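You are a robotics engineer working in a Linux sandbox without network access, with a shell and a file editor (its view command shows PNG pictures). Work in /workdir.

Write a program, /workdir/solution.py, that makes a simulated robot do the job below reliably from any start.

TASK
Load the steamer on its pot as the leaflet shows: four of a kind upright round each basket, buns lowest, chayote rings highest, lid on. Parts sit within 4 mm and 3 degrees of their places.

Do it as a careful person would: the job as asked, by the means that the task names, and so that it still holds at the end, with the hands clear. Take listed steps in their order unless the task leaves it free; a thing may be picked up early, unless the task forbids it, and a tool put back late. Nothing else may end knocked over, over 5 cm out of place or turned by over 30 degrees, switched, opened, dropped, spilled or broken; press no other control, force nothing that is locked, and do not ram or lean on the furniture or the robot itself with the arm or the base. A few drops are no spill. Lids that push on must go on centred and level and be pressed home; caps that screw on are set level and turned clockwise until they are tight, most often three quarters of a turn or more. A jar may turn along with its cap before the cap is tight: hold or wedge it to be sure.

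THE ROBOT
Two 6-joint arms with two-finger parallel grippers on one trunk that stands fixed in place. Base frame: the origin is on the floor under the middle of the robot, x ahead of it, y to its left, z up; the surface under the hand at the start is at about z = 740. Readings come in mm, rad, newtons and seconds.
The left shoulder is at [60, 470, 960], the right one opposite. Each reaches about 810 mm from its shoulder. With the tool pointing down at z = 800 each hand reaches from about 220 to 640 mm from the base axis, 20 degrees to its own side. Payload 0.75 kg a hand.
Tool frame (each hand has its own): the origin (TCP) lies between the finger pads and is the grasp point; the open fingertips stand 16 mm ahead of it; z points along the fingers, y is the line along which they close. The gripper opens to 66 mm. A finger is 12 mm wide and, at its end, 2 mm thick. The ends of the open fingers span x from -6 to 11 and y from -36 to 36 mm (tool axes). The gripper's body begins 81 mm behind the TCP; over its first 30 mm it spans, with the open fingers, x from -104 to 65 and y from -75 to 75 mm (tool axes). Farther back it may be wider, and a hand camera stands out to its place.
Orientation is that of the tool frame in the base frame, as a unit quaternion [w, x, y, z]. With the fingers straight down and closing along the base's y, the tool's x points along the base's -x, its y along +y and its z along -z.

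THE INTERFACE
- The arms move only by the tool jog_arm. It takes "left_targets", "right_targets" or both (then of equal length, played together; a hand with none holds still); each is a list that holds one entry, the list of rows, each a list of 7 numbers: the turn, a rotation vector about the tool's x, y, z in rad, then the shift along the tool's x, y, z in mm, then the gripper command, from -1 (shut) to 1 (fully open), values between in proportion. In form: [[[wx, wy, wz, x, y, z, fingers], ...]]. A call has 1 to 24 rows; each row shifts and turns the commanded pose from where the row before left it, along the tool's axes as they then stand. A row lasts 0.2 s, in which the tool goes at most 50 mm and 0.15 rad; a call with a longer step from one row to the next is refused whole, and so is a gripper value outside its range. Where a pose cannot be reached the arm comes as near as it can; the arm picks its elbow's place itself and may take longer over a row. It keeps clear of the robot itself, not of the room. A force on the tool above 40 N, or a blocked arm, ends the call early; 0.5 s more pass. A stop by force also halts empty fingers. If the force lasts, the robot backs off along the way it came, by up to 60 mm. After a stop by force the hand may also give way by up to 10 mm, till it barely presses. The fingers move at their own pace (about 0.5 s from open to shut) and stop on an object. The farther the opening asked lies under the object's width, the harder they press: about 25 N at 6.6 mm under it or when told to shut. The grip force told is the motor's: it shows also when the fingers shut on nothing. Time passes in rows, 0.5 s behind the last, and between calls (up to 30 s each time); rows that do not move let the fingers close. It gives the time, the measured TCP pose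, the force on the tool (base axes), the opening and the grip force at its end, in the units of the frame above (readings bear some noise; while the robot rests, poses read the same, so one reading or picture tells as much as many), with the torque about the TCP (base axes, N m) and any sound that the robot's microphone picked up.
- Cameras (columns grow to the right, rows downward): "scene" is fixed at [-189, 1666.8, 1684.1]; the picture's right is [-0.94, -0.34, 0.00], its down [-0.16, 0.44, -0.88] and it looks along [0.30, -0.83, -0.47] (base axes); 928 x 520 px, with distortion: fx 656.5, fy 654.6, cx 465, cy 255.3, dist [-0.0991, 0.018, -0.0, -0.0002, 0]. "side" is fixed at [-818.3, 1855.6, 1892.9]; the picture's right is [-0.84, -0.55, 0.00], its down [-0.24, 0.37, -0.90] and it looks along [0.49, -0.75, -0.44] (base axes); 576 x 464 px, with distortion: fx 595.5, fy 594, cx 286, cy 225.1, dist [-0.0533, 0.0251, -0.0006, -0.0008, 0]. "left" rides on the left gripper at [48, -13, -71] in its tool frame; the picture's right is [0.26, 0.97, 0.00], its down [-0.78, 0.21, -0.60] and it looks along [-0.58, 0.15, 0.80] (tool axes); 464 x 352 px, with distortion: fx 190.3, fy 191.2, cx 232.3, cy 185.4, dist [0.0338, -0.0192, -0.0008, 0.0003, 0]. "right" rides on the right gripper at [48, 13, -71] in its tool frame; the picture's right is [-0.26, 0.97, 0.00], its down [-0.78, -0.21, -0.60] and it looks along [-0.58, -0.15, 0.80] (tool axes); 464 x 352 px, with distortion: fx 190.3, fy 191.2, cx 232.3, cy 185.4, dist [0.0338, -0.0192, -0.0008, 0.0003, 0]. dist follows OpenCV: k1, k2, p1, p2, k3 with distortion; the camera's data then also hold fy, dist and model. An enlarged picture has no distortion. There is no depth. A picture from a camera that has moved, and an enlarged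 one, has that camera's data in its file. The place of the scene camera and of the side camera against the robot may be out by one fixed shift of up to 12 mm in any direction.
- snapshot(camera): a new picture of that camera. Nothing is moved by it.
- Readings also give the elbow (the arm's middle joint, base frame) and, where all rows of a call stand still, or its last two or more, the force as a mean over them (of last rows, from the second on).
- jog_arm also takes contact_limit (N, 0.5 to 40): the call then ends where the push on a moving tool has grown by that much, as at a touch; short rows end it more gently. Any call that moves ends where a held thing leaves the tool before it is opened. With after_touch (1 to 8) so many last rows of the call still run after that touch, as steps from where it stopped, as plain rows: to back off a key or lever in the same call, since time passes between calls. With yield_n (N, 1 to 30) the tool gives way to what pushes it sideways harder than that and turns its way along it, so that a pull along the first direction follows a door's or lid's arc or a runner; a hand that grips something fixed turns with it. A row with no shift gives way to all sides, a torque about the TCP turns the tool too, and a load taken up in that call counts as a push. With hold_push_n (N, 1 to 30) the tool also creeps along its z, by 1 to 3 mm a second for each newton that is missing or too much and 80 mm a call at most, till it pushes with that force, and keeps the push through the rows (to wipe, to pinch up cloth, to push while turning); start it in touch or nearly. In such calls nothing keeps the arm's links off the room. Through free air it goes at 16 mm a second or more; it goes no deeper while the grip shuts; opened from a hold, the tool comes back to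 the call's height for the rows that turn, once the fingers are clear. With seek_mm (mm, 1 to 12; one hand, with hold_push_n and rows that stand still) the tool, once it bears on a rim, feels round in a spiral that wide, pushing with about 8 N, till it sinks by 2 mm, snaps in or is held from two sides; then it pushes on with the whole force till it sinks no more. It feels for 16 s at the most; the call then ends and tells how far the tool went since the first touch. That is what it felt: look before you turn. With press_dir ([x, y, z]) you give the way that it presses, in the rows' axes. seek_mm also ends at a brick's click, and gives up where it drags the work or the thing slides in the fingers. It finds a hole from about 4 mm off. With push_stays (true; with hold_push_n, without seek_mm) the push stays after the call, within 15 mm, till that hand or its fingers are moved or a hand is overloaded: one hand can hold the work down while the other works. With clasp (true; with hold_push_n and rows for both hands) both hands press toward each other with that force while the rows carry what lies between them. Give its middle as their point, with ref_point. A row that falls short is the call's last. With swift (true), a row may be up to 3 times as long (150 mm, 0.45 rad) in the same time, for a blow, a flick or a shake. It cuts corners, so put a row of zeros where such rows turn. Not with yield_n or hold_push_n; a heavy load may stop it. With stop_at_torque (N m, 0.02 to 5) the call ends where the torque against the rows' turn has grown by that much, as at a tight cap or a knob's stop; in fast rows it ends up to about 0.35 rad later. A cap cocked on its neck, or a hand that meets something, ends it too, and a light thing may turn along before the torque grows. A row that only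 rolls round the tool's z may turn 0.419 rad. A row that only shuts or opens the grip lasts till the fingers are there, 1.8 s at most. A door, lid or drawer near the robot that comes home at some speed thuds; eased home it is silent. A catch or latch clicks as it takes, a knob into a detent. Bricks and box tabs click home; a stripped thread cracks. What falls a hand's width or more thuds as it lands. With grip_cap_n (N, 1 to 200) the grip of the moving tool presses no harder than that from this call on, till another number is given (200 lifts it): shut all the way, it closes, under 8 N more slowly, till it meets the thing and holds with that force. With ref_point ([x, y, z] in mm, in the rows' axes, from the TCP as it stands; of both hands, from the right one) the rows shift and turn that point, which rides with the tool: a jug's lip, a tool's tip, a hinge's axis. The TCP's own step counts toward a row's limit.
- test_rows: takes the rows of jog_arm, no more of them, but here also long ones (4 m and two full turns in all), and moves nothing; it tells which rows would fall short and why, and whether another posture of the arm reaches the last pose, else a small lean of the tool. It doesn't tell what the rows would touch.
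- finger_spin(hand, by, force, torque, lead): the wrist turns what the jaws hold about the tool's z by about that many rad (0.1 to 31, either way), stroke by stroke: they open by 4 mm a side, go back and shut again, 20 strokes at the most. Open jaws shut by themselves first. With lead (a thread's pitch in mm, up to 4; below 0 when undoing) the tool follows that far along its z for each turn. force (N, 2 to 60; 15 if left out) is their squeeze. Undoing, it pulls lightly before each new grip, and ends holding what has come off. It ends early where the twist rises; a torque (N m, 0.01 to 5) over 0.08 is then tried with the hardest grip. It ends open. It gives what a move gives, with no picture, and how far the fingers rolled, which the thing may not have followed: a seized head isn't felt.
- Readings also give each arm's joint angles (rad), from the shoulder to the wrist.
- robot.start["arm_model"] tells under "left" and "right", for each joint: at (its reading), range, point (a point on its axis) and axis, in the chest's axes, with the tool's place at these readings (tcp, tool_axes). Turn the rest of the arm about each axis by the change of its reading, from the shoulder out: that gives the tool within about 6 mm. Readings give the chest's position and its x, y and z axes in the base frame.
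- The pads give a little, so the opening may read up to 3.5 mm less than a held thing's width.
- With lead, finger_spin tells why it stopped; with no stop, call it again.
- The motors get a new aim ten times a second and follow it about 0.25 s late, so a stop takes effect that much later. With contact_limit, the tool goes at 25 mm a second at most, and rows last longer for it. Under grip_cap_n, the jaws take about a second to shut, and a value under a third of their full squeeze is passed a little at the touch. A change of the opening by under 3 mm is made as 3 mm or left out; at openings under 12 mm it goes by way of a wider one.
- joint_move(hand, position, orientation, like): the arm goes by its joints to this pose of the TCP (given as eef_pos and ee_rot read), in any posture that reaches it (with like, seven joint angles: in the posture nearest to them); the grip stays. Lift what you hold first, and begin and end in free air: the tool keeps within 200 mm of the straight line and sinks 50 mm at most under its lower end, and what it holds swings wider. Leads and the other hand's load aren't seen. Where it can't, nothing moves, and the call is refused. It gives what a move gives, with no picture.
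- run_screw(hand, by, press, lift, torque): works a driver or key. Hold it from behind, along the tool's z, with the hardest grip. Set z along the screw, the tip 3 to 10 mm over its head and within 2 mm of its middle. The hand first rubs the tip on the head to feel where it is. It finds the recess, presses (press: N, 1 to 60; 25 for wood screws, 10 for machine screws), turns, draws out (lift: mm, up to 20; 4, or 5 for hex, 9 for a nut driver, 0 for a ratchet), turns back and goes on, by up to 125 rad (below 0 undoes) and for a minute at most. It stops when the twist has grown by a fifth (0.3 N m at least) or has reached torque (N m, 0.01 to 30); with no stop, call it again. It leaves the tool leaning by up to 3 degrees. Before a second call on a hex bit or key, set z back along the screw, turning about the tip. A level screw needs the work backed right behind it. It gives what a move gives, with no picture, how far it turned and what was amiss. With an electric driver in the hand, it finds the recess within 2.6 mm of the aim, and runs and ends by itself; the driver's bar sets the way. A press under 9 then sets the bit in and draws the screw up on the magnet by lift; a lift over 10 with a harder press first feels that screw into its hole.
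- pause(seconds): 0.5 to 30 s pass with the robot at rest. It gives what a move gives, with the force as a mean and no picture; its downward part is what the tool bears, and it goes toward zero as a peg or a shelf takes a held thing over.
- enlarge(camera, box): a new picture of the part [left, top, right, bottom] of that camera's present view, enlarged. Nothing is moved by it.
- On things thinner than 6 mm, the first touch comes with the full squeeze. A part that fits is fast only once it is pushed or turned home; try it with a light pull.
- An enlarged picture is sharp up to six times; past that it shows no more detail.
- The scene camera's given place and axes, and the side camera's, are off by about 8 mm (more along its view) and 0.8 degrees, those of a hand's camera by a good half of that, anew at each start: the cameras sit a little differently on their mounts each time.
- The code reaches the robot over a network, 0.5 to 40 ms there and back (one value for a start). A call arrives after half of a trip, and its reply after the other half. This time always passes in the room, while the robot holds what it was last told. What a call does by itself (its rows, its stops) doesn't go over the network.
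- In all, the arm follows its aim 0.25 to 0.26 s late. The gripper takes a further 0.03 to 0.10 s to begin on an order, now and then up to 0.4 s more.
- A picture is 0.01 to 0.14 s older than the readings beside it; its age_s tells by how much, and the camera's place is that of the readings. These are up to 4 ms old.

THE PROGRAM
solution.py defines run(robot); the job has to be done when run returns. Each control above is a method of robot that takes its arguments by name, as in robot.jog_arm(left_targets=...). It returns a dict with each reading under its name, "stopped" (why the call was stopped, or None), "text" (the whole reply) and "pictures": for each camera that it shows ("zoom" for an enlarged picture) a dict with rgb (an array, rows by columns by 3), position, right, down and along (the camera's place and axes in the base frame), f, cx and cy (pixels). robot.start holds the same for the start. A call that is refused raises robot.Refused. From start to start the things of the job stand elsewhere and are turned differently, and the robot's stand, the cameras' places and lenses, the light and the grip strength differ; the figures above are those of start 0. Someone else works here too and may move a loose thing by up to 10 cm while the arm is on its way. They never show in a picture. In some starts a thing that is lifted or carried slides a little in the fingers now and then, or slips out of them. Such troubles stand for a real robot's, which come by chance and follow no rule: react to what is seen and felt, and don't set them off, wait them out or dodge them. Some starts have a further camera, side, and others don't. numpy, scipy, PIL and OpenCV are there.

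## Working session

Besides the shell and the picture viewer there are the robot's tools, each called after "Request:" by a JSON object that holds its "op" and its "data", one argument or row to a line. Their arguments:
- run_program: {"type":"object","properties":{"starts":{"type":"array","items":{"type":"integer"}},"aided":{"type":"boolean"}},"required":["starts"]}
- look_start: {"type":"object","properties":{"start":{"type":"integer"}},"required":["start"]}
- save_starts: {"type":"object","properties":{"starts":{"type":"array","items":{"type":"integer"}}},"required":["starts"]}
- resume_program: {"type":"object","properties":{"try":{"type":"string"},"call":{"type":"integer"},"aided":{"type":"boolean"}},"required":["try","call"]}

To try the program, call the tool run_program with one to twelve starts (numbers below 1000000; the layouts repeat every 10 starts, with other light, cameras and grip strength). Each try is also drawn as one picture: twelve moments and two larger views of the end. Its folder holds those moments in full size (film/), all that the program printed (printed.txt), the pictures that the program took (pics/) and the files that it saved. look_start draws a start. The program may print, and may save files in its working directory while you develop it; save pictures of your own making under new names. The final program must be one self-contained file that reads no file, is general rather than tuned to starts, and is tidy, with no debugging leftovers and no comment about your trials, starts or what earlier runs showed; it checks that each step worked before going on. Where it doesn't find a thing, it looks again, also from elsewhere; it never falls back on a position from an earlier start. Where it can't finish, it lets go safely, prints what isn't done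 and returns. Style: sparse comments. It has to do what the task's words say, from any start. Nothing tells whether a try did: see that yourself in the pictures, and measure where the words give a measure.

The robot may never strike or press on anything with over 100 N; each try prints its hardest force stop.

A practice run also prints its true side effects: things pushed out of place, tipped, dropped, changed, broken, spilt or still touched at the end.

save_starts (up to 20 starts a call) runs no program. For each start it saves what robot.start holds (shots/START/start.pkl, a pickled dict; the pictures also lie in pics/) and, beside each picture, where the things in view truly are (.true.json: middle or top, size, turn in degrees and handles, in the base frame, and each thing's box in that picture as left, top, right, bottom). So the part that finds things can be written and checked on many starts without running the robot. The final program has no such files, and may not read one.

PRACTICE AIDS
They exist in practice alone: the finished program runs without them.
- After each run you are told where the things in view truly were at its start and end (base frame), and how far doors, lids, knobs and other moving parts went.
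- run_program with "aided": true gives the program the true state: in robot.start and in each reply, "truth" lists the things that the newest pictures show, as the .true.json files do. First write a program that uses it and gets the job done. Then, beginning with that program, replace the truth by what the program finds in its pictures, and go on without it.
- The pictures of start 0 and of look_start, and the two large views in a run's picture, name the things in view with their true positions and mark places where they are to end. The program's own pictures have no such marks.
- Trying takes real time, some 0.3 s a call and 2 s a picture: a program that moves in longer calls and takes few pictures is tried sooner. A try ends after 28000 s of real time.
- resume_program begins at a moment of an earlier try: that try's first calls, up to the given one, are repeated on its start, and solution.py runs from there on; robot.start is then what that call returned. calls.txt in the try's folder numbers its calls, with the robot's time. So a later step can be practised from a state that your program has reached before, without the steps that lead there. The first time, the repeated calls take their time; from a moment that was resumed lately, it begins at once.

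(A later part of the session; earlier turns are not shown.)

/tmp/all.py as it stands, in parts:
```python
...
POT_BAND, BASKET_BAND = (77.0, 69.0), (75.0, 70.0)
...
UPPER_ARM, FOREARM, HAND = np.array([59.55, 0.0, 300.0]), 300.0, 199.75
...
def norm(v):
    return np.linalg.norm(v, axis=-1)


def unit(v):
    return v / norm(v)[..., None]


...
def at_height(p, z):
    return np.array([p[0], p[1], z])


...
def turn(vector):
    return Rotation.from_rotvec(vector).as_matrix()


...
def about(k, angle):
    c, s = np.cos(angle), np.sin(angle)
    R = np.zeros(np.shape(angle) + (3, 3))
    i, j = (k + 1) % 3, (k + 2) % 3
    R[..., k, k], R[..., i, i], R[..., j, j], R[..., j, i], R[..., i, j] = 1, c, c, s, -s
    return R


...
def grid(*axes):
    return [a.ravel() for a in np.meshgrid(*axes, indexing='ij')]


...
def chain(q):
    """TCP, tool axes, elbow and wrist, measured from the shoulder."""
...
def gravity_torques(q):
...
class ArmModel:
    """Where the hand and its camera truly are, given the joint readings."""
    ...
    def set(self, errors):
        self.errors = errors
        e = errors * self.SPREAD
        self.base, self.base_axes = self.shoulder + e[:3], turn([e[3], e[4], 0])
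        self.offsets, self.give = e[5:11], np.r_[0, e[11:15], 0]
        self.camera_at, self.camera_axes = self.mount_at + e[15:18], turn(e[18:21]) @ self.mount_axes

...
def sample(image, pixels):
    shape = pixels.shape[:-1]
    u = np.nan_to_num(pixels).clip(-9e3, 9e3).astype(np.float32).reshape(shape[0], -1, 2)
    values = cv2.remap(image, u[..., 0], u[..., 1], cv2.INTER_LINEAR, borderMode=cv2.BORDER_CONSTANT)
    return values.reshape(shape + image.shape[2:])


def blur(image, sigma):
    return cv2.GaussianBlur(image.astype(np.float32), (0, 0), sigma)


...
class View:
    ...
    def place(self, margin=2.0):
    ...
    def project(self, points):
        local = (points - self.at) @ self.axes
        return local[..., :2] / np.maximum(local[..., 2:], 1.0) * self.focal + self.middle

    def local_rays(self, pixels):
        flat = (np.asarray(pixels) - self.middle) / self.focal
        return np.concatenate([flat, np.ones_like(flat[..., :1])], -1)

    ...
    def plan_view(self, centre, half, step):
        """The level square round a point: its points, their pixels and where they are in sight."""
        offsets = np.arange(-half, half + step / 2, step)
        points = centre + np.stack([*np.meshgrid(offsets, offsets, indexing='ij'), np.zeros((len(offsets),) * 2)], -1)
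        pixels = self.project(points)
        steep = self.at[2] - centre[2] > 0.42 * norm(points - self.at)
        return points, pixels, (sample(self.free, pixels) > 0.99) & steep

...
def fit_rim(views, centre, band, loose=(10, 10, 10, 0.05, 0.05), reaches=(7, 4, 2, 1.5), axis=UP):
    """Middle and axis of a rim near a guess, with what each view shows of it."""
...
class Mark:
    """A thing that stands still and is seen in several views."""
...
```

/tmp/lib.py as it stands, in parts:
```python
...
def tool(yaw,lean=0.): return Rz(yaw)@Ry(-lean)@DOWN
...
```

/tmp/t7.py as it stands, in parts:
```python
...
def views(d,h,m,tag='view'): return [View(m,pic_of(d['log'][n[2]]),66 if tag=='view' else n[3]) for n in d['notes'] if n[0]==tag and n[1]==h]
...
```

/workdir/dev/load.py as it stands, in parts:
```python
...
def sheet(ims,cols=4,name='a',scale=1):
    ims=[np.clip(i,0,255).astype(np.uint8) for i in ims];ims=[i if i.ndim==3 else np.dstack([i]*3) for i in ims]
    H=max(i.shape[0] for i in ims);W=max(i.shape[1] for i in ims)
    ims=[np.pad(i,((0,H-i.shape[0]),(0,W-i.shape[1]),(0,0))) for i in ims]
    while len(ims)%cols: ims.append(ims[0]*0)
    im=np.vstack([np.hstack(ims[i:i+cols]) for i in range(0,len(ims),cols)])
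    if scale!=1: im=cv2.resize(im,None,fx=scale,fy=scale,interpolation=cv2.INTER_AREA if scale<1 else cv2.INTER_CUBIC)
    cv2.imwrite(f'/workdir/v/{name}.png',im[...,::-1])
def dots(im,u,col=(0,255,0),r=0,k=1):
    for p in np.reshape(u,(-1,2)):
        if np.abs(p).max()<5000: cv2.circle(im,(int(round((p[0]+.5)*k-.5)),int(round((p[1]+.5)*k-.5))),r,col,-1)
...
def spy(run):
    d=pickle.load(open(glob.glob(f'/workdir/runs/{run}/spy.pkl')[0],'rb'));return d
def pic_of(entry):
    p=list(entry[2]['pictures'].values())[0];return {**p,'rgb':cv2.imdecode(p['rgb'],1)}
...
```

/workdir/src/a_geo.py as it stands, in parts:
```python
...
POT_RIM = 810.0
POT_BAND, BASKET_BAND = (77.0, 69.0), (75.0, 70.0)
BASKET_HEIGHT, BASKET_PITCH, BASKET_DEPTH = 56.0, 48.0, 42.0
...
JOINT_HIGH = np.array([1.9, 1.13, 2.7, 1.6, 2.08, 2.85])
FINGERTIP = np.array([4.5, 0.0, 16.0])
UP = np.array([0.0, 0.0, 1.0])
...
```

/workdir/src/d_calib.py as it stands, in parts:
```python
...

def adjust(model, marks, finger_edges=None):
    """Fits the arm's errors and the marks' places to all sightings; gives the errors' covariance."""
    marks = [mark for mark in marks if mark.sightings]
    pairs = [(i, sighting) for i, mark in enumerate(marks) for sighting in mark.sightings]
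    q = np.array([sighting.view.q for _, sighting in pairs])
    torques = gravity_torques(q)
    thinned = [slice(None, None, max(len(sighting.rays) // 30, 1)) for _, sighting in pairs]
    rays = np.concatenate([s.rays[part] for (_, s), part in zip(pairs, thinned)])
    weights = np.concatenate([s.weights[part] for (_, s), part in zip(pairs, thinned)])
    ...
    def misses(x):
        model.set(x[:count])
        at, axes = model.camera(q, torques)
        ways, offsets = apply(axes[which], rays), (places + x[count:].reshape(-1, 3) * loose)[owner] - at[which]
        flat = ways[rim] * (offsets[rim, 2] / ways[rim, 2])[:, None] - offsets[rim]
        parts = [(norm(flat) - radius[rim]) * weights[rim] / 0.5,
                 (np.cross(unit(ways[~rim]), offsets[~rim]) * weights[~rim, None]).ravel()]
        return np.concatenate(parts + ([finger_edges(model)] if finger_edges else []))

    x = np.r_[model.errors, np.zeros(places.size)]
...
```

```bash
cd /workdir; cat dev/exp1.py dev/exp2.py; cat /tmp/t7.py; ls start0/pics shots/0 shots/0/pics
```

```text
def run(robot):
    robot = Spy(robot)
    try: go(robot)
    finally: robot.save()

def spread(arm, poses, count, posts):
    p, R = poses
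    ok = clearance(arm.body(p, R), posts) > 45
    p, R = p[ok], R[ok]
    q = arm.model.joints(p, R) * [2, 2, 1.5, 1.5, 1.5, .6]
    chosen = [int(norm(q - q.mean(0)).argmin())]
    while len(chosen) < count: chosen.append(int(norm(q[:, None] - q[chosen]).min(1).argmax()))
    tour = [chosen.pop(0)]
    while chosen: tour.append(chosen.pop(int(norm(q[chosen] - q[tour[-1]]).argmin())))
    return [(p[i], R[i]) for i in tour]

def go(robot):
    T = robot.start['truth']
    pot = np.array([t for t in T if 'pot' in t['name']][0]['centre']); pot[2] = 810
    bk = np.mean([t['centre'] for t in T if 'basket' in t['name']], 0); bk[2] = 806
    fd = np.mean([t['centre'] for t in T if 'small' not in t['name']], 0)
    L, Rr = Arm(robot, 'left'), Arm(robot, 'right')
    posts = [Post(pot, 110), Post(bk, 220), Post(at_height(pot + [330, 0, 0], 1000), 150), Post(at_height(fd, 790), 300)]
    park = {a: (a.shoulder + [300, s * 60, 90], tool_axes(s * .2, 0.)) for a, s in ((L, 1), (Rr, -1))}
    Rr.travel(*park[Rr], posts)
    rng = np.random.default_rng(1)
    for a, other in ((L, bk), (Rr, fd)):
        for tg, n, ds in ((pot, 9, (190, 250, 310)), ((pot + other) / 2, 4, (300, 360)), (other, 7, (220, 280, 340))):
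            for p, R in spread(a, a.viewpoints(tg, ds, degrees(-30, 40, 10)), n, posts):
                a.travel(p, R, posts); robot.notes.append(('view', a.side, len(robot.log))); a.look()
        for w in (33, 0, 66):
            a.set_fingers(w); robot.notes.append(('fing', a.side, len(robot.log), a.width)); v = a.look()
            robot.enlarge(camera=a.side, box=[132, 90, 332, 240])
        for k in range(10):
            while 1:
                yaw = bearing(pot - a.shoulder) + rng.uniform(-1, 1); R = tool_axes(yaw, rng.uniform(0, .8)); p = pot + [*rng.uniform(-60, 60, 2), rng.uniform(70, 150)]
                q = a.model.joints(p + 50 * UP, R)
                if joint_margin(q) > 0 and q[2] < (.7 if k % 2 else 1.2) and a.reaches(p, R): break
            a.travel(p + 50 * UP, R, posts); out = [a.pose()[0] - p - 50 * UP]
            a.line(p + 15 * UP, R); out.append(a.pose()[0] - p - 15 * UP)
            a.line(p, R, .15); out.append(a.pose()[0] - p); n = len(robot.log)
            m = a.settle(p, R); out.append(a.pose()[0] - p)
            print(a.side[0], '%.2f' % a.q[2], *out, len(robot.log) - n, np.round(a.reply[a.side + '_ft_force']))
        a.travel(*park[a], posts)
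        print(a.trim * 1000, robot.t)

def run(robot):
    robot = Spy(robot)
    try: go(robot)
    finally: robot.save()

def go(robot):
    a = Arm(robot, 'left'); posts = []; rng = np.random.default_rng(int(robot.start['left_eef_pos'][0]))
    pot = np.array([480, 60, 810.])
    for k in range(36):
        while 1:
            yaw = bearing(pot - a.shoulder) + rng.uniform(-1, 1); R = tool_axes(yaw, rng.uniform(0, .6)); p = pot + [*rng.uniform(-50, 50, 2), rng.uniform(50, 130)]
            q = a.model.joints(p + 50 * UP, R)
            if joint_margin(q) > 0 and q[2] < (.65 if k % 2 else 1.2) and a.reaches(p, R): break
        a.travel(p + 50 * UP, R, posts); out = [a.pose()[0] - p - 50 * UP]
        a.line(p + 15 * UP, R); out.append(a.pose()[0] - p - 15 * UP)
        a.line(p, R, .15); out.append(a.pose()[0] - p)
        law = 'ABC'[k % 3]
        m = a.settle(p + R @ FINGERTIP, FINGERTIP, law=law)
        p0, R0 = a.pose(); a.set_fingers(40 if k % 2 else 50); g = a.pose()[0] - p0
        robot.notes.append((law, a.q[2], out, m, g, norm(turn_vector(R0.T @ R))))
exec(open('/workdir/dev/load.py').read())
SC=np.r_[1,1,1,[1000]*12,1,1,1,[1000]*3]
def views(d,h,m,tag='view'): return [View(m,pic_of(d['log'][n[2]]),66 if tag=='view' else n[3]) for n in d['notes'] if n[0]==tag and n[1]==h]
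def cal(d,h,idx=None,fe=None,verbose=True):
    m=model_from_start(d['start'],h);marks=[];cov=np.eye(21);V=views(d,h,m);T=d['start']['truth']
    if idx is not None: V=[V[i] for i in idx]
    for rnd in range(2):
      for k in marks: k.sightings=[]
      for i,v in enumerate(V):
        uns=min(2*uncertainty(m,cov,v.q)[0],.08);v.place(2+30*uns)
        for band,z,nm in((POT_BAND,810,'pot'),(BASKET_BAND,806,'basket')):
            for g in find_rims(v,band,np.array([450,250,z]),450,uns):
                if min(norm(g.centre[:2]-t['centre'][:2]) for t in T if nm in t['name'])<70: enter_sighting(marks,nm,g,(100,100,.01),70)
        if marks and i<6 and rnd==0: cov,med=adjust(m,marks,fe)
      for k in marks:
        t=min((t for t in T if k.kind in t['name']),key=lambda t:norm(k.at[:2]-t['centre'][:2]));k.at[:2]=t['centre'][:2];k.loose=(.3,.3,.01)
      for _ in range(2): cov,med=adjust(m,marks,fe)
    for v in V: v.place()
    if verbose: print(h,'med %.2f'%med,[(k.kind[0],len(k.sightings)) for k in marks],'\n  e',np.round(m.errors*m.SPREAD*SC,1))
    return m,marks,V
if __name__=='__main__':
  ims=[];C={}
  for s in (10,11,3,6):
    d=spy(f'009_start{s}')
    for h in('left','right'):
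        m,marks,V=C[s,h]=cal(d,h)
        for k in marks:
            f=[fit_rim([g.view],k.at,POT_BAND if k.kind=='pot' else BASKET_BAND,(10,10,10,1e-4,1e-4),(3,2,1.5)) for g in k.sightings];e=np.array([x[0]-k.at for x in f if x]);print('    ',k.kind,np.median(e,0),np.median(np.abs(e),0)*1.5,'%.2f'%np.mean([g.share for g in k.sightings]))
        if h=='right':
            k=[k for k in marks if k.kind=='pot'][0]
            for g in k.sightings[1:8:3]:
                P,px,seen=g.view.plan_view(k.at,115,.6);im=sample(g.view.rgb,px).astype(np.uint8).copy();w=g.view.on_plane(g.rays[:,:2]*g.view.focal+g.view.middle,810);dots(im,((w-P[0,0])/.6)[:,1::-1],r=1);ims.append(im)
  pickle.dump(C,open('/tmp/C.pkl','wb'));sheet(ims,4,scale=.8)
shots/0:
pics
start.pkl

shots/0/pics:
000_left.json
000_left.png
000_left.true.json
000_right.json
000_right.png
000_right.true.json
000_scene.json
000_scene.png
000_scene.true.json
000_side.json
000_side.png
000_side.true.json

start0/pics:
000_left.json
000_left.png
000_right.json
000_right.png
000_scene.json
000_scene.png
000_side.json
000_side.png
```

View /workdir/start0/pics/000_scene.png

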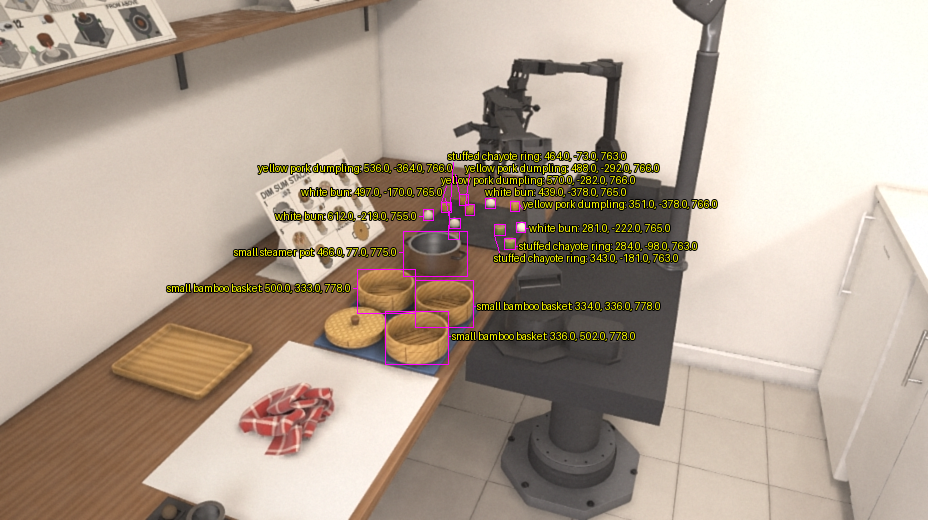

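```bash
cd /workdir; cat > /tmp/u1.py <<'E'
exec(open('/workdir/dev/load.py').read())
d=spy('009_start3')
ims=[]
for h in ('left','right'):
    N=[n for n in d['notes'] if n[0]=='view' and n[1]==h]
    ims+=[pic_of(d['log'][N[i][2]])['rgb'] for i in (0,14,17)]
    N=[n for n in d['notes'] if n[0]=='fing' and n[1]==h]
    if h=='left': ims+=[pic_of(d['log'][n[2]])['rgb'] for n in N]
sheet(ims,3)
E
python3 /tmp/u1.py
```

```text
(no output)
```

View /workdir/v/a.png

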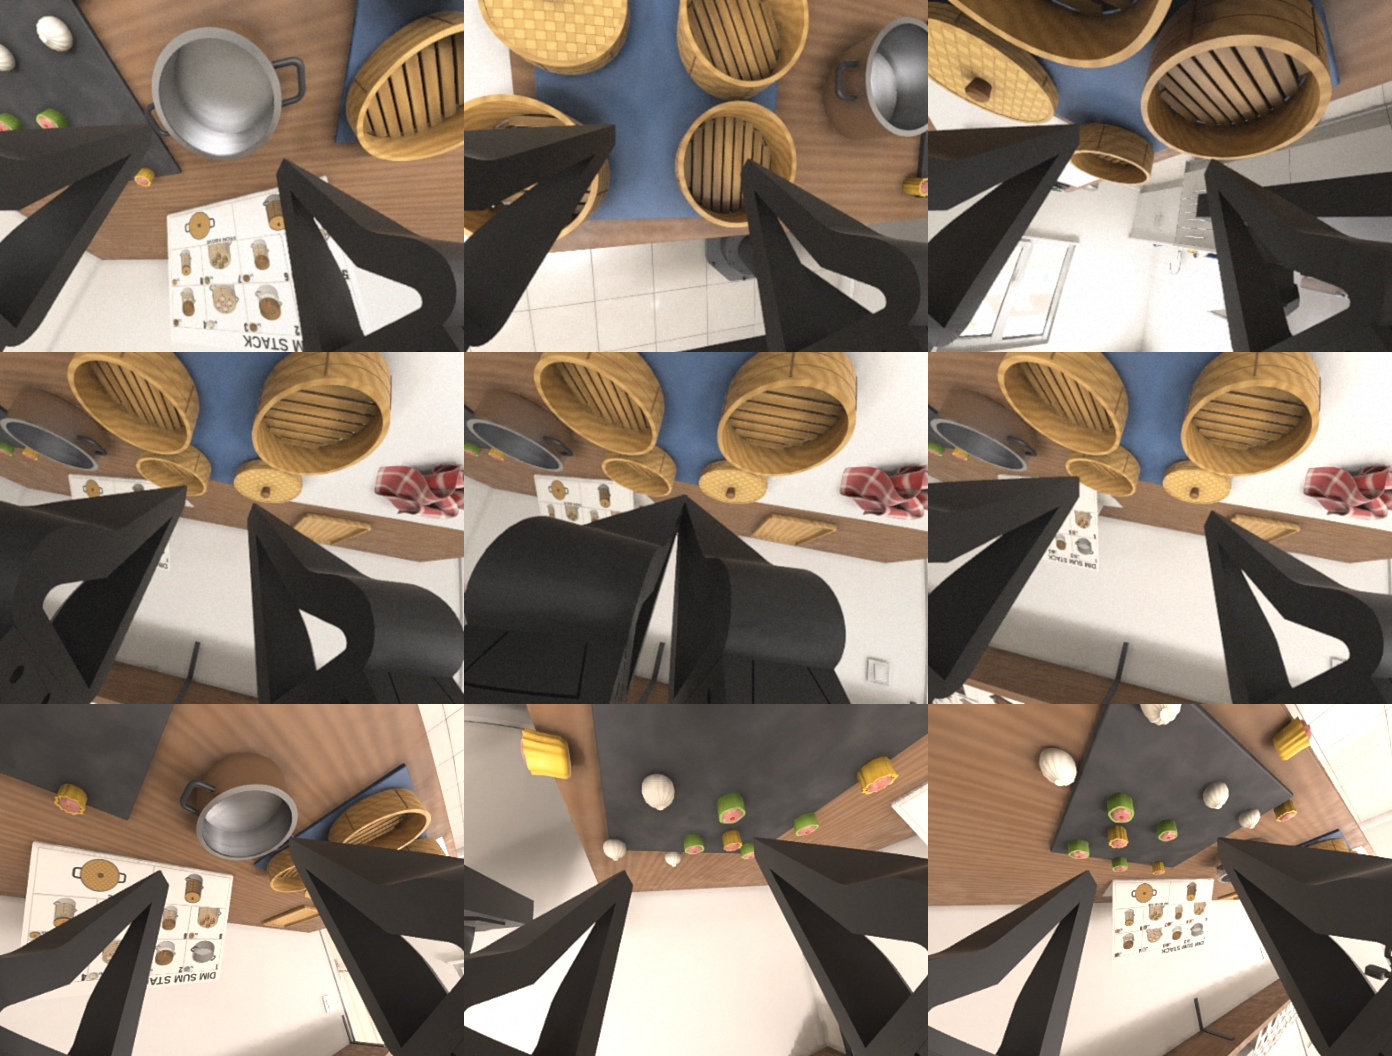

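```bash
cd /workdir; cat > /tmp/u2.py <<'E'
exec(open('/workdir/dev/load.py').read())
C=pickle.load(open('/tmp/C.pkl','rb'))
ims=[]
for key in ((3,'left'),(11,'right')):
    m,marks,V=C[key]
    mean=np.mean([v.rgb for v in V],0)
    k=6;x0,y0=125,95
    im=cv2.resize(mean[y0:y0+110,x0:x0+215],None,fx=k,fy=k,interpolation=cv2.INTER_CUBIC)
    im=(255*(np.clip(im,0,255)/255)**.7).astype(np.uint8).copy()
    v=V[0];s=np.arange(0,31,2.)
    for side in(-1,1):
        P=np.vstack([np.c_[9.3+.316*s,side*(35+.47*s),16-s],np.c_[-.3-.42*s,side*33+0*s,16-s],np.c_[np.linspace(-.3,9.3,5),[side*33]*5,[16]*5]])
        dots(im,v.project(v.tcp+P@v.tool.T)-[x0,y0],r=2,k=k)
    ims.append(im)
sheet(ims,1,scale=.85)
E
python3 /tmp/u2.py
```

```text
(no output)
```

View /workdir/v/a.png

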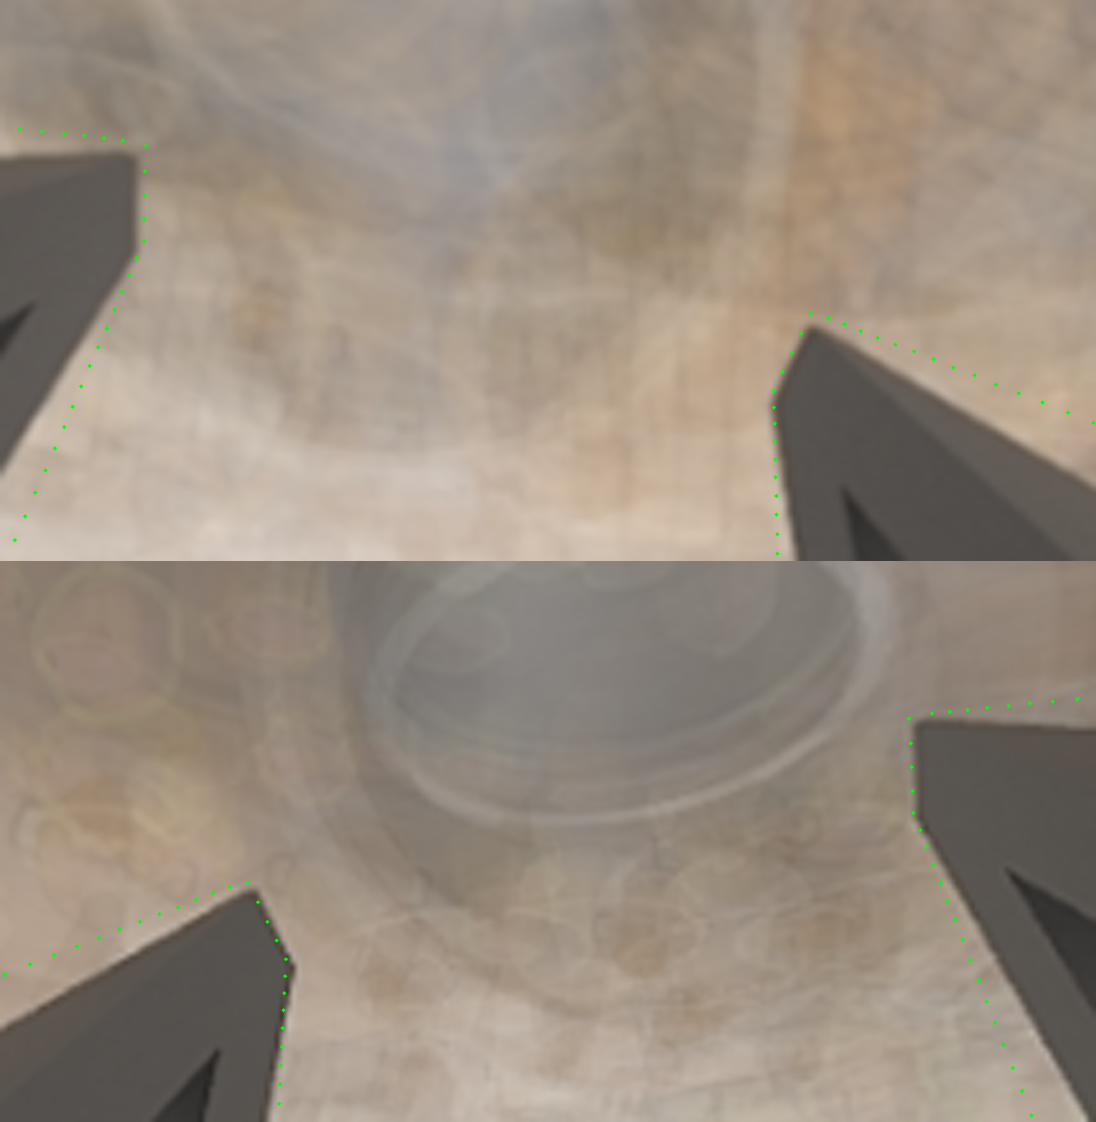

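```bash
cd /workdir; cat > /tmp/u3.py <<'E'
exec(open('/workdir/dev/load.py').read())
C=pickle.load(open('/tmp/C.pkl','rb'))
OUT=np.array([[11.5,6,1.],[9,0.5,16],[0,0,16],[-4,0,1.]])
def pts(OUT,w):
    P=[];D=[]
    for side in(-1,1):
        c=(OUT+[0,w/2,0])*[1,side,1]
        for a,b in zip(c,c[1:]):
            P.append(a+np.linspace(.2,.8,4)[:,None]*(b-a));D.append(np.tile(unit(b-a)*side,(4,1)))
    return np.array(P).reshape(2,12,3),np.array(D).reshape(2,12,3)
def edges(im,v,OUT,w):
    P,D=pts(OUT,w);u=v.project(v.tcp+P@v.tool.T);t=unit(v.project(v.tcp+(P+D)@v.tool.T)-u);n=t[...,::-1]*[-1,1]
    g=np.dstack(np.gradient(blur(im,.7))[::-1]);out=[]
    for uu,nn in zip(u,n):
        sh=np.stack(grid(np.arange(-12,12.1,.5),np.arange(-12,12.1,.5)),-1)
        sc=np.clip((sample(g,uu+sh[:,None])*nn).sum(-1),0,None)**.5
        uu=uu+sh[sc.sum(1).argmax()];st=np.arange(-3,3.01,.1)
        pr=(sample(g,uu[:,None]+st[:,None]*nn[:,None])*nn[:,None]).sum(-1);pr=np.clip(pr-.5*pr.max(1,keepdims=True),0,None)
        out.append(uu+((pr*st).sum(1)/pr.sum(1))[:,None]*nn)
    return v.local_rays(np.array(out))
def res(OUT,w,rays,at,axes):
    P,D=pts(OUT,w);n=unit(np.cross(P-at,D));return ((unit(rays@axes.T)*n).sum(-1)*190).ravel()
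for it in range(3):
    data=[]
    for key,(m,marks,V) in C.items():
        data.append((key,m,edges(np.mean([v.rgb.mean(2) for v in V],0),V[0],OUT,66),66))
    def f(x):
        O=x[:12].reshape(4,3);r=[]
        for i,(key,m,rays,w) in enumerate(data):
            e=x[12+6*i:18+6*i];r+=[res(O,w,rays,m.camera_at+e[:3],turn(e[3:]*.001)@m.camera_axes)/.15,e/[1.5,1.5,1.5,3,3,3]]
        return np.concatenate(r+[[(O[0,2]-1)*10,(O[3,2]-1)*10]])
    s=least_squares(f,np.r_[OUT.ravel(),np.zeros(48)],loss='soft_l1');OUT=s.x[:12].reshape(4,3)
    print(OUT.ravel(),np.median(np.abs(s.fun)))
for i,(key,m,rays,w) in enumerate(data):
    e=s.x[12+6*i:18+6*i];print(key,e,'%.2f'%res(OUT,w,rays,m.camera_at+e[:3],turn(e[3:]*.001)@m.camera_axes).std(),'mount err',m.camera_at+e[:3]-m.mount_at)
E
python3 /tmp/u3.py
```

```text
[11.76  7.76  1.    8.43  0.74 17.16 -1.45  0.3  16.12 -6.33  1.52  1.  ] 0.35657606764090516
[11.79  7.65  1.    8.39  0.77 17.26 -1.51  0.33 16.19 -6.42  1.57  1.  ] 0.2914236996004525
[11.78  7.67  1.    8.39  0.77 17.26 -1.51  0.33 16.19 -6.42  1.57  1.  ] 0.286933343253402
(10, 'left') [-0.27 -0.36  0.97  1.14  0.24 -4.17] 0.09 mount err [-4.07  2.4  -1.3 ]
(10, 'right') [ 0.02 -1.13 -0.52 -0.47  0.18  2.63] 0.07 mount err [ 3.65 -2.28 -3.17]
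(11, 'left') [-0.23 -0.22  1.    0.42 -0.4  -2.15] 0.08 mount err [ 4.39  3.36 -0.97]
(11, 'right') [ 0.25  0.02 -1.16 -0.62  0.61  7.03] 0.06 mount err [-0.35 -4.57 -3.52]
(3, 'left') [ 0.17  0.17  0.4   0.82  0.17 -1.7 ] 0.05 mount err [-0.25  8.76 -0.73]
(3, 'right') [ 0.1   0.24 -0.24 -1.86 -0.31  6.04] 0.06 mount err [ 0.45  2.89 -1.02]
(6, 'left') [-0.09 -0.32  0.63  2.33  0.57 -7.05] 0.07 mount err [ 0.99 -4.31 -2.41]
(6, 'right') [ 0.05 -0.19 -1.25 -1.03 -1.09  4.56] 0.07 mount err [-0.76 -1.13 -1.75]
```

```bash
cd /workdir; python3 - <<'E'
import re
s=open('src/d_calib.py').read()
s=s.replace('''def adjust(model, marks, finger_edges=None):''','''def finger_edges(views):
    """Finds the fingertips' outline, which alone stays sharp in the mean of several views."""
    view = views[0]
    corners = (FINGER_OUTLINE + [0, view.width / 2, 0]) * np.array([[[1, -1, 1]], [[1, 1, 1]]])
    sides = np.repeat(np.diff(corners, axis=1), 4, 1)
    points = np.repeat(corners[:, :3], 4, 1) + np.tile([0.2, 0.4, 0.6, 0.8], 3)[:, None] * sides
    ways = unit(sides) * np.array([-1, 1])[:, None, None]
    pixels, further = (view.project(view.tcp + p @ view.tool.T) for p in (points, points + ways))
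    slopes = np.dstack(np.gradient(blur(np.mean([v.rgb.mean(2) for v in views], 0), 0.7))[::-1])
    shifts, steps = np.stack(grid(*[np.arange(-12, 12.1, 0.5)] * 2), -1), np.arange(-3, 3.01, 0.1)
    found = []
    for edge, normals in zip(pixels, unit(further - pixels)[..., ::-1] * [-1, 1]):
        rises = (sample(slopes, edge + shifts[:, None]) * normals).sum(-1)
        edge = edge + shifts[np.sqrt(rises.clip(0)).sum(1).argmax()]
        rises = (sample(slopes, edge[:, None] + steps[:, None] * normals[:, None]) * normals[:, None]).sum(-1)
        rises = (rises - rises.max(1, keepdims=True) / 2).clip(0) + 1e-9
        found.append(edge + ((rises * steps).sum(1) / rises.sum(1))[:, None] * normals)
    return points, ways, unit(view.local_rays(np.array(found)))


def adjust(model, marks, fingers=None):''')
s=s.replace('''        return np.concatenate(parts + ([finger_edges(model)] if finger_edges else []))
''','''        if fingers:
            planes = unit(np.cross(fingers[0] - model.camera_at, fingers[1]))
            parts.append((fingers[2] @ model.camera_axes.T * planes).sum(-1).ravel() * 500)
        return np.concatenate(parts)
''')
open('src/d_calib.py','w').write(s)
s=open('src/a_geo.py').read()
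s=s.replace("FINGERTIP = np.array([4.5, 0.0, 16.0])","FINGERTIP = np.array([3.5, 0.0, 16.0])\nFINGER_OUTLINE = np.array([[11.8, 7.7, 0.5], [8.4, 0.7, 16.8], [-1.5, 0.3, 15.7], [-6.4, 1.5, 0.5]])")
s=s.replace("(77.0, 69.0), (75.0, 70.0)","(77.0, 69.0), (74.7, 69.7)")
open('src/a_geo.py','w').write(s)
s=open('/tmp/t7.py').read()
s=s.replace("    for _ in range(2): cov,med=adjust(m,marks,fe)","    for _ in range(2):\n        cov,med=adjust(m,marks,fe);V[0].place();fe=finger_edges(V)")
s=s[:s.index("        if h=='right':")]+"  pickle.dump(C,open('/tmp/C.pkl','wb'))\n"
open('/tmp/t7.py','w').write(s)
E
time python3 /tmp/t7.py
```

```text
left med 0.64 [('p', 11), ('b', 9), ('b', 11), ('b', 7)] 
  e [14.6  0.8  0.6  0.2 -6.9 -1.7  5.6 10.7 -5.1 63.5 34.3 -0.  -0.8  5.8 -3.8 -4.1  2.3 -1.7 -3.7 -5.9 -3.5]
     pot [ 0.22 -0.02  0.3 ] [1.53 0.46 1.36] 0.95
     basket [0.08 0.06 0.07] [1.1  0.45 0.79] 0.88
     basket [-0.21  0.36 -0.26] [0.79 0.56 0.91] 0.91
     basket [-0.11  0.15  0.14] [0.4  0.84 1.04] 0.88
right med 0.37 [('p', 7), ('b', 3), ('b', 1), ('b', 1)] 
  e [ -1.3  -3.5  -3.   -3.1   2.2 -12.2  -7.4   0.9  45.4 -10.2 -41.7  -0.1  -0.8  -1.9  -1.9   3.6  -2.5  -3.4  -0.3  -5.4   1.8]
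     pot [-0.24 -0.03  0.14] [0.36 0.28 0.24] 0.93
     basket [ 3.53  1.93 -2.54] [5.29 2.9  3.81] 0.83
     basket [ 0.02 -0.56  0.51] [0.03 0.84 0.77] 0.92
     basket [-0.5   8.35 -6.78] [ 0.75 12.53 10.17] 0.88
left med 0.35 [('p', 12), ('b', 10), ('b', 12), ('b', 7)] 
  e [  3.3  -2.5  -0.6   4.2   3.4 -16.7   1.4  -4.9  51.5  25.   43.9  -0.   -0.5  -3.7  -3.4   4.4   3.5  -1.5  -4.3   3.2  -0.5]
     pot [0.2  0.06 0.16] [0.31 0.29 0.36] 0.92
     basket [ 0.24  0.03 -0.47] [0.36 0.33 0.7 ] 0.91
     basket [ 0.06 -0.05 -0.36] [0.47 0.18 0.6 ] 0.92
     basket [ 0.06  0.26 -0.19] [0.44 0.39 0.29] 0.91
right med 0.19 [('p', 10), ('b', 1)] 
  e [ -1.6   2.7   0.   -3.3   7.8   6.4  -5.5  -0.4 -27.8   2.  -72.7  -0.   -1.3  -2.   -1.5  -0.4  -4.7  -3.7  -0.3  -4.    5.8]
     pot [ 0.01 -0.02  0.08] [0.08 0.27 0.35] 0.95
     basket [ 0.22  0.07 -0.11] [0.33 0.11 0.17] 0.92
left med 0.39 [('p', 14), ('b', 13), ('b', 13), ('b', 7)] 
  e [ -5.8   2.   -1.4  -0.2   5.4  17.2  -6.3  -0.3 -49.8 -27.3 -48.9  -0.2  -0.2  -2.9  -2.8  -0.4   8.6  -0.8   0.1  -2.9  -4.4]
     pot [-0.07  0.13  0.08] [0.38 0.41 0.59] 0.93
     basket [ 0.3  -0.01 -0.56] [0.66 0.39 0.84] 0.90
     basket [-0.08 -0.01 -0.16] [0.22 0.24 0.54] 0.95
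     basket [ 0.28  0.66 -0.45] [0.42 0.99 0.71] 0.94
right med 0.22 [('p', 10), ('b', 2)] 
  e [  7.7  -1.3  -1.7  -3.8   0.3   4.8  -3.9  -0.9  -4.2  37.7 -28.    0.3  -1.1  -1.6  -1.    0.3   3.   -1.3  -3.4  -5.2   5.8]
     pot [-0.08 -0.07  0.02] [0.27 0.15 0.14] 0.92
     basket [-0.14 -0.21  0.1 ] [0.5  0.7  0.27] 0.98
left med 0.30 [('p', 12), ('b', 10), ('b', 11), ('b', 7)] 
  e [ -6.6   3.    0.7  -2.2  -3.7  18.1   3.5   5.1 -59.9 -38.6  31.   -0.1  -0.4  -0.6  -2.9   0.9  -4.4  -2.3   2.3  10.1  -6. ]
     pot [ 0.02 -0.09 -0.16] [0.47 0.35 0.52] 0.93
     basket [ 0.16 -0.14 -0.1 ] [0.43 0.3  0.41] 0.88
     basket [-0.01 -0.07 -0.18] [0.26 0.33 0.49] 0.95
     basket [-0.11  0.01  0.2 ] [0.4  0.18 0.67] 0.98
right med 0.27 [('p', 11), ('b', 3), ('b', 1)] 
  e [ 4.2 -2.1 -0.3 -1.5  4.2  2.4 -7.9  4.5  1.7  4.2 51.  -0.2  1.2 -1.1 -1.8 -1.  -1.1 -2.1 -1.7 -3.5  5.8]
     pot [-0.02  0.05  0.01] [0.31 0.35 0.29] 0.90
     basket [-0.13  0.65 -0.74] [3.31 1.16 2.01] 0.86
     basket [ 0.79  1.74 -0.99] [1.18 2.61 1.49] 0.92
real	1m18.733s
user	1m18.791s
sys	0m3.162s
```

```bash
cd /workdir; cat > /tmp/u4.py <<'E'
exec(open('/workdir/dev/load.py').read())
C=pickle.load(open('/tmp/C.pkl','rb'))
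m,marks,V=C[10,'left']
d=spy('009_start10');N=[n for n in d['notes'] if n[0]=='view' and n[1]=='left']
for i,v in enumerate(V):
    o=[]
    for k in marks:
        g=[g for g in k.sightings if g.view is v]
        f=fit_rim([v],k.at,POT_BAND if k.kind=='pot' else BASKET_BAND,(10,10,10,1e-4,1e-4),(3,2,1.5)) if g else None
        o.append('%18s'%(np.round(f[0]-k.at,1) if f else ''))
    T=[t for t in d['log'][N[i][2]][2].get('truth',[]) if 'pot' in t['name']]
    print(i,v.q,*o,T[0]['centre'] if T else '')
E
python3 /tmp/u4.py
```

```text
0 [-0.78  0.56  1.24  0.05  1.17 -0.29]   [-0.3  0.  -0.9]                                                          [466.0, 77.0, 775.0]
1 [-0.59  0.73  0.57 -0.36  1.8  -1.74]   [ 1.1 -4.   1.7]   [ 2.8 -3.8  1.6]                                       [466.0, 77.0, 775.0]
2 [-1.12  1.05  0.56  0.66  1.76 -1.88]   [-1.2 -0.9  0. ]                                                          [466.0, 77.0, 775.0]
3 [-0.95  0.73  0.57  0.33  1.71  1.99]   [ 1.4 -0.   1.8]                                                          [466.0, 77.0, 775.0]
4 [-0.31  0.9   0.77 -0.68  1.63  1.77]   [ 1.  -1.1  1.1]                                                          [466.0, 77.0, 775.0]
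5 [-0.89  0.37  1.69  0.32  0.63  2.55]      [0.2 0.2 0.4]                                                          [466.0, 77.0, 775.0]
6 [-0.43 -0.09  2.22 -0.78  0.54  1.19]   [-0.2  0.4  0.3]                                                          [466.0, 77.0, 775.0]
7 [-0.71  0.33  1.73 -0.28  0.6  -2.62]   [-0.3  0.3 -0.4]                                                          [466.0, 77.0, 775.0]
8 [-1.02 -0.14  2.27  0.73  0.49 -1.08]      [0.5 0.  0.9]   [-0.8  0.1  0.6]                                       [466.0, 77.0, 775.0]
9 [-0.54  0.13  1.54  0.    1.48  0.04]                      [-0.2  0.2 -0.2]   [-0.2  0.4 -0.7]                    [466.0, 77.0, 775.0]
10 [-1.26  0.76  0.84  0.57  1.97 -2.15]   [-1.2 -0.1  0.2]   [ 8.6 11.8 -7.1]   [-1.   2.1 -1.3]                    [466.0, 77.0, 775.0]
11 [-1.23 -0.76  2.62  0.69  0.94 -1.24]                                         [ 0.1 -0.4  0.6]   [-0.9 -0.6  1. ] [466.0, 77.0, 775.0]
12 [ 0.21 -0.65  2.57 -0.74  0.97  1.39]   [ 5.4 -8.4 -5.9]   [-0.8  0.2 -0.6]   [-0.9  0.7  0.1]                    [466.0, 77.0, 775.0]
13 [-0.2   0.14  1.79  0.01  1.38  0.02]                      [ 0.2 -0.1  0.1]   [ 0.4 -0.3 -0.6]   [-0.   0.  -0.7] [466.0, 77.0, 775.0]
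14 [-0.49 -0.39  2.49  0.43  0.62  2.33]                         [0.1 0.3 0.5]   [ 0.2 -0.3  0.8]   [-0.2  0.1 -0. ] [466.0, 77.0, 775.0]
15 [-0.9  -0.94  2.56  0.44  1.22 -1.  ]                                            [1.3 1.2 0.8]      [1.  1.1 0.6] [466.0, 77.0, 775.0]
16 [-0.11 -0.43  2.52 -0.35  0.6  -2.52]                                         [-0.   0.8 -0.3]                    [466.0, 77.0, 775.0]
17 [ 1.01 -0.46  2.5  -0.72  1.34  2.04]                                         [-0.5  0.4  0.6]   [-0.3  0.6  0.1] [466.0, 77.0, 775.0]
18 [ 0.37  0.73  0.95 -0.45  2.01  2.38]                      [ 0.1 -0.9 -0.4]   [-1.5 -3.  -1. ]      [0.6 0.1 1.1] [466.0, 77.0, 775.0]
19 [-0.91  0.65  1.08  0.43  1.98 -2.45]                      [-0.7 -0.3  0.2]   [-0.7  0.3 -0.4]   [-0.1 11.8 -4.5] [466.0, 77.0, 775.0]
```

```bash
cd /workdir; cat > /tmp/u5.py <<'E'
exec(open('/workdir/dev/load.py').read())
C=pickle.load(open('/tmp/C.pkl','rb'))
import copy
base=ArmModel.SPREAD.copy()
def mk(extra,fn):
    class M(ArmModel):
        SPREAD=np.r_[base,extra]
        def pose(s,q,torques=None):
            t=gravity_torques(q) if torques is None else torques;e=(s.errors*s.SPREAD)[21:]
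            p,R=fn(q+s.offsets+s.give*t,t,e)
            return s.base+p@s.base_axes.T,s.base_axes@R
    return M
def links(q,t,e):
    upper=about(2,q[...,0])@turn([e[0],0,0])@about(1,q[...,1]);fore=upper@turn([e[1],0,e[2]])@about(1,q[...,2])
    R=fore@about(2,q[...,3])@turn([e[3],0,0])@about(1,q[...,4])@turn([e[4],0,0])@about(2,q[...,5])
    return upper@(UPPER_ARM+e[5:8])+(FOREARM+e[8])*fore[...,2]+HAND*R[...,2],R
tests={'none':([1e-9],lambda q,t,e:chain(q)[:2]),
 'lash':([.01]*2,lambda q,t,e:chain(q+np.r_[0,0,0,e,0]*np.tanh(t/.03))[:2]),
 'gain':([.01]*6,lambda q,t,e:chain(q+e*(q-[0,0,1.5,0,1.2,0]))[:2]),
 'sin':([.01]*12,lambda q,t,e:chain(q+e[:6]*np.sin(q)+e[6:]*np.cos(q))[:2]),
 'roll':([.02]*2,lambda q,t,e:chain(q+np.r_[0,0,0,0,0,1]*(e[0]*np.sin(q)+e[1]*np.cos(q)))[:2]),
 'links':([.01]*5+[2]*4,links)}
for key in ((10,'left'),(11,'left'),(3,'left'),(6,'left'),(10,'right'),(6,'right')):
    m0,marks,V=C[key];fe=finger_edges(V)
    for k in marks:
        k.sightings=[g for g in k.sightings if (g.view.at[2]-k.at[2])>.55*norm(g.view.at-k.at)]
    for nm,(ex,fn) in tests.items():
        m=mk(ex,fn)(key[1],m0.mount_at,m0.mount_axes);m.set(np.r_[m0.errors,np.zeros(len(ex))])
        mm=[Mark(k.kind,k.at.copy(),k.loose,k.sightings) for k in marks];cov,med=adjust(m,mm,fe)
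        print(key,nm,'%.3f'%med,np.round((m.errors*m.SPREAD)[21:]*1000,1))
E
python3 /tmp/u5.py
```

```text
(10, 'left') none 0.534 [0.]
(10, 'left') lash 0.508 [ 0.7 -1.5]
(10, 'left') gain 0.555 [ 2.   0.3 -2.1 -5.  -0.4  3. ]
(10, 'left') sin 0.468 [ 6.8  1.7 -5.6  1.5 16.7  8.2 -0.2  3.6  4.5 -2.9  9.4  2.3]
(10, 'left') roll 0.544 [6.2 2.1]
(10, 'left') links 0.435 [   10.7    -2.5     3.      2.      4.6  -267.1  3129.   -542.  -1782.6]
(11, 'left') none 0.300 [0.]
(11, 'left') lash 0.302 [-0.6 -0.1]
(11, 'left') gain 0.289 [0.7 4.4 1.2 4.2 1.9 0.3]
(11, 'left') sin 0.270 [ 1.7  6.7 -2.1  4.9  4.7  0.9  0.3  2.4 -0.5  1.8  1.3 -0.1]
(11, 'left') roll 0.295 [ 1.9 -0.3]
(11, 'left') links 0.262 [  0.6  -0.9   1.1  -1.    0.8 256.3 574.  515.3 376.7]
(3, 'left') none 0.374 [0.]
(3, 'left') lash 0.349 [-1.1  0.7]
(3, 'left') gain 0.353 [0.7 8.6 0.7 3.1 0.2 0.6]
(3, 'left') sin 0.344 [ 1.5  4.5 -1.   3.9  2.   1.2 -1.6 -2.  -0.5  0.5  0.7  0. ]
(3, 'left') roll 0.380 [-0.1  0.4]
(3, 'left') links 0.312 [   0.9    0.1    0.9   -0.4   -0.  -302.1 -837.6  190.8  -53.5]
(6, 'left') none 0.280 [0.]
(6, 'left') lash 0.273 [0.5 0.3]
(6, 'left') gain 0.274 [ 0.3  5.2  1.2 -1.3  0.7 -0.2]
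(6, 'left') sin 0.258 [-0.6 -4.1  1.  -0.7 -2.  -0.5  0.9 -7.1 -0.9  2.  -2.5  0.2]
(6, 'left') roll 0.274 [-0.   0.4]
(6, 'left') links 0.262 [  -0.1   -0.3    0.2    0.6    0.2   -0.1  250.1   37.8 -152.7]
(10, 'right') none 0.283 [0.]
(10, 'right') lash 0.281 [-0.3 -0. ]
(10, 'right') gain 0.277 [-4.   1.7 -5.1 -1.1  1.2 -2.3]
(10, 'right') sin 0.280 [-3.   1.2 -5.2 -1.  -0.1 -0.4  1.1 -3.   2.6  1.6 -0.5 -3.6]
(10, 'right') roll 0.278 [ 0.4 -8.8]
(10, 'right') links 0.281 [   3.2    2.6    1.8   -0.5   -2.   226.6 -143.7   13.  -879.5]
(6, 'right') none 0.187 [0.]
(6, 'right') lash 0.182 [0.2 0.9]
(6, 'right') gain 0.165 [-3.1  3.3  3.8  3.8 -2.3 -3.6]
(6, 'right') sin 0.167 [ 0.6  1.3  2.   3.6 -3.  -2.3  2.3 -3.8 -2.7  5.7  4.  -4.6]
(6, 'right') roll 0.183 [-2.1 -4. ]
(6, 'right') links 0.179 [   -1.4    -2.     -1.1    -4.9    -0.3  -469.6   926.1  -246.3 -1372.2]
```

```bash
cd /workdir; cat > /tmp/u6.py <<'E'
exec(open('/workdir/dev/load.py').read())
C=pickle.load(open('/tmp/C.pkl','rb'))
ims=[]
for key in ((3,'left'),(6,'left'),(11,'left')):
    m,marks,V=C[key]
    T=spy(f'009_start{key[0]}')['start']['truth']
    for k in marks[1:]:
        vs=[g.view for g in k.sightings];sc=[]
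        Z=np.arange(754,776,1.)
        for z in Z:
            st=[];ms=[]
            for v in vs:
                P,px,seen=v.plan_view(at_height(k.at,z),66,1.)
                top=v.at+(P-v.at)*((806-v.at[2])/(z-v.at[2]));seen&=(norm(top-k.at)<68)&(norm((P-k.at)[...,:2])<62)
                g=np.log(sample(v.rgb[...,1],px)+10);st.append((g-blur(g,5))*seen);ms.append(seen)
            st=np.array(st);sc.append((st.sum(0)**2-(st**2).sum(0)).sum()/(np.sum(ms,0)**2-np.sum(ms,0)).sum())
        z=Z[np.argmax(sc)]
        t=min(T,key=lambda t:norm(k.at[:2]-t['centre'][:2]));print(key,z,t['yaw'] if 'yaw' in t else t)
    v=min(vs,key=lambda v:norm((v.at-k.at)[:2]));P,px,seen=v.plan_view(at_height(k.at,z),90,.5);ims.append(sample(v.rgb,px))
for key in ((3,'left'),(6,'left'),(11,'left')):
    m,marks,V=C[key];k=marks[0];sc=[]
    t=[t for t in spy(f'009_start{key[0]}')['start']['truth'] if 'pot' in t['name']][0]
    Z=np.arange(785,812,1.);best=[]
    for z in Z:
        st=[];ms=[]
        for g in k.sightings:
            v=g.view;P,px,seen=v.plan_view(at_height(k.at,z),112,.6)
            st.append(sample(v.rgb,px)*seen[...,None]);ms.append(seen)
        im=np.sum(st,0)/np.maximum(np.sum(ms,0),1)[...,None];r=norm((P-k.at)[...,:2])
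        loc=(P-k.at)@about(2,np.radians(t['yaw']));mk=(np.abs(loc[...,0])>95)&(np.abs(loc[...,1])<25)
        sc.append((np.gradient(im[...,0])[0]**2+np.gradient(im[...,0])[1]**2)[mk].mean());best.append(im)
    print(key,Z[np.argmax(sc)],t);ims.append(best[np.argmax(sc)])
sheet(ims,3)
E
python3 /tmp/u6.py
```

```text
(3, 'left') 761.0 -68.0
(3, 'left') 762.0 -93.0
(3, 'left') 762.0 177.0
(6, 'left') 761.0 -63.0
(6, 'left') 762.0 -88.0
(6, 'left') 762.0 88.0
(11, 'left') 762.0 -70.0
(11, 'left') 762.0 -95.0
(11, 'left') 762.0 -45.0
(3, 'left') 793.0 {'name': 'small steamer pot', 'centre': [554.0, 121.0, 775.0], 'size': [213.0, 154.0, 70.0], 'yaw': -88.0, 'tilt': 0, 'foot_top_z': [740.0, 810.0]}
(6, 'left') 793.0 {'name': 'small steamer pot', 'centre': [542.0, -19.0, 775.0], 'size': [213.0, 154.0, 70.0], 'yaw': -90.0, 'tilt': 0, 'foot_top_z': [740.0, 810.0]}
(11, 'left') 791.0 {'name': 'small steamer pot', 'centre': [481.0, 23.0, 775.0], 'size': [213.0, 154.0, 70.0], 'yaw': -91.0, 'tilt': 0, 'foot_top_z': [740.0, 810.0]}
```

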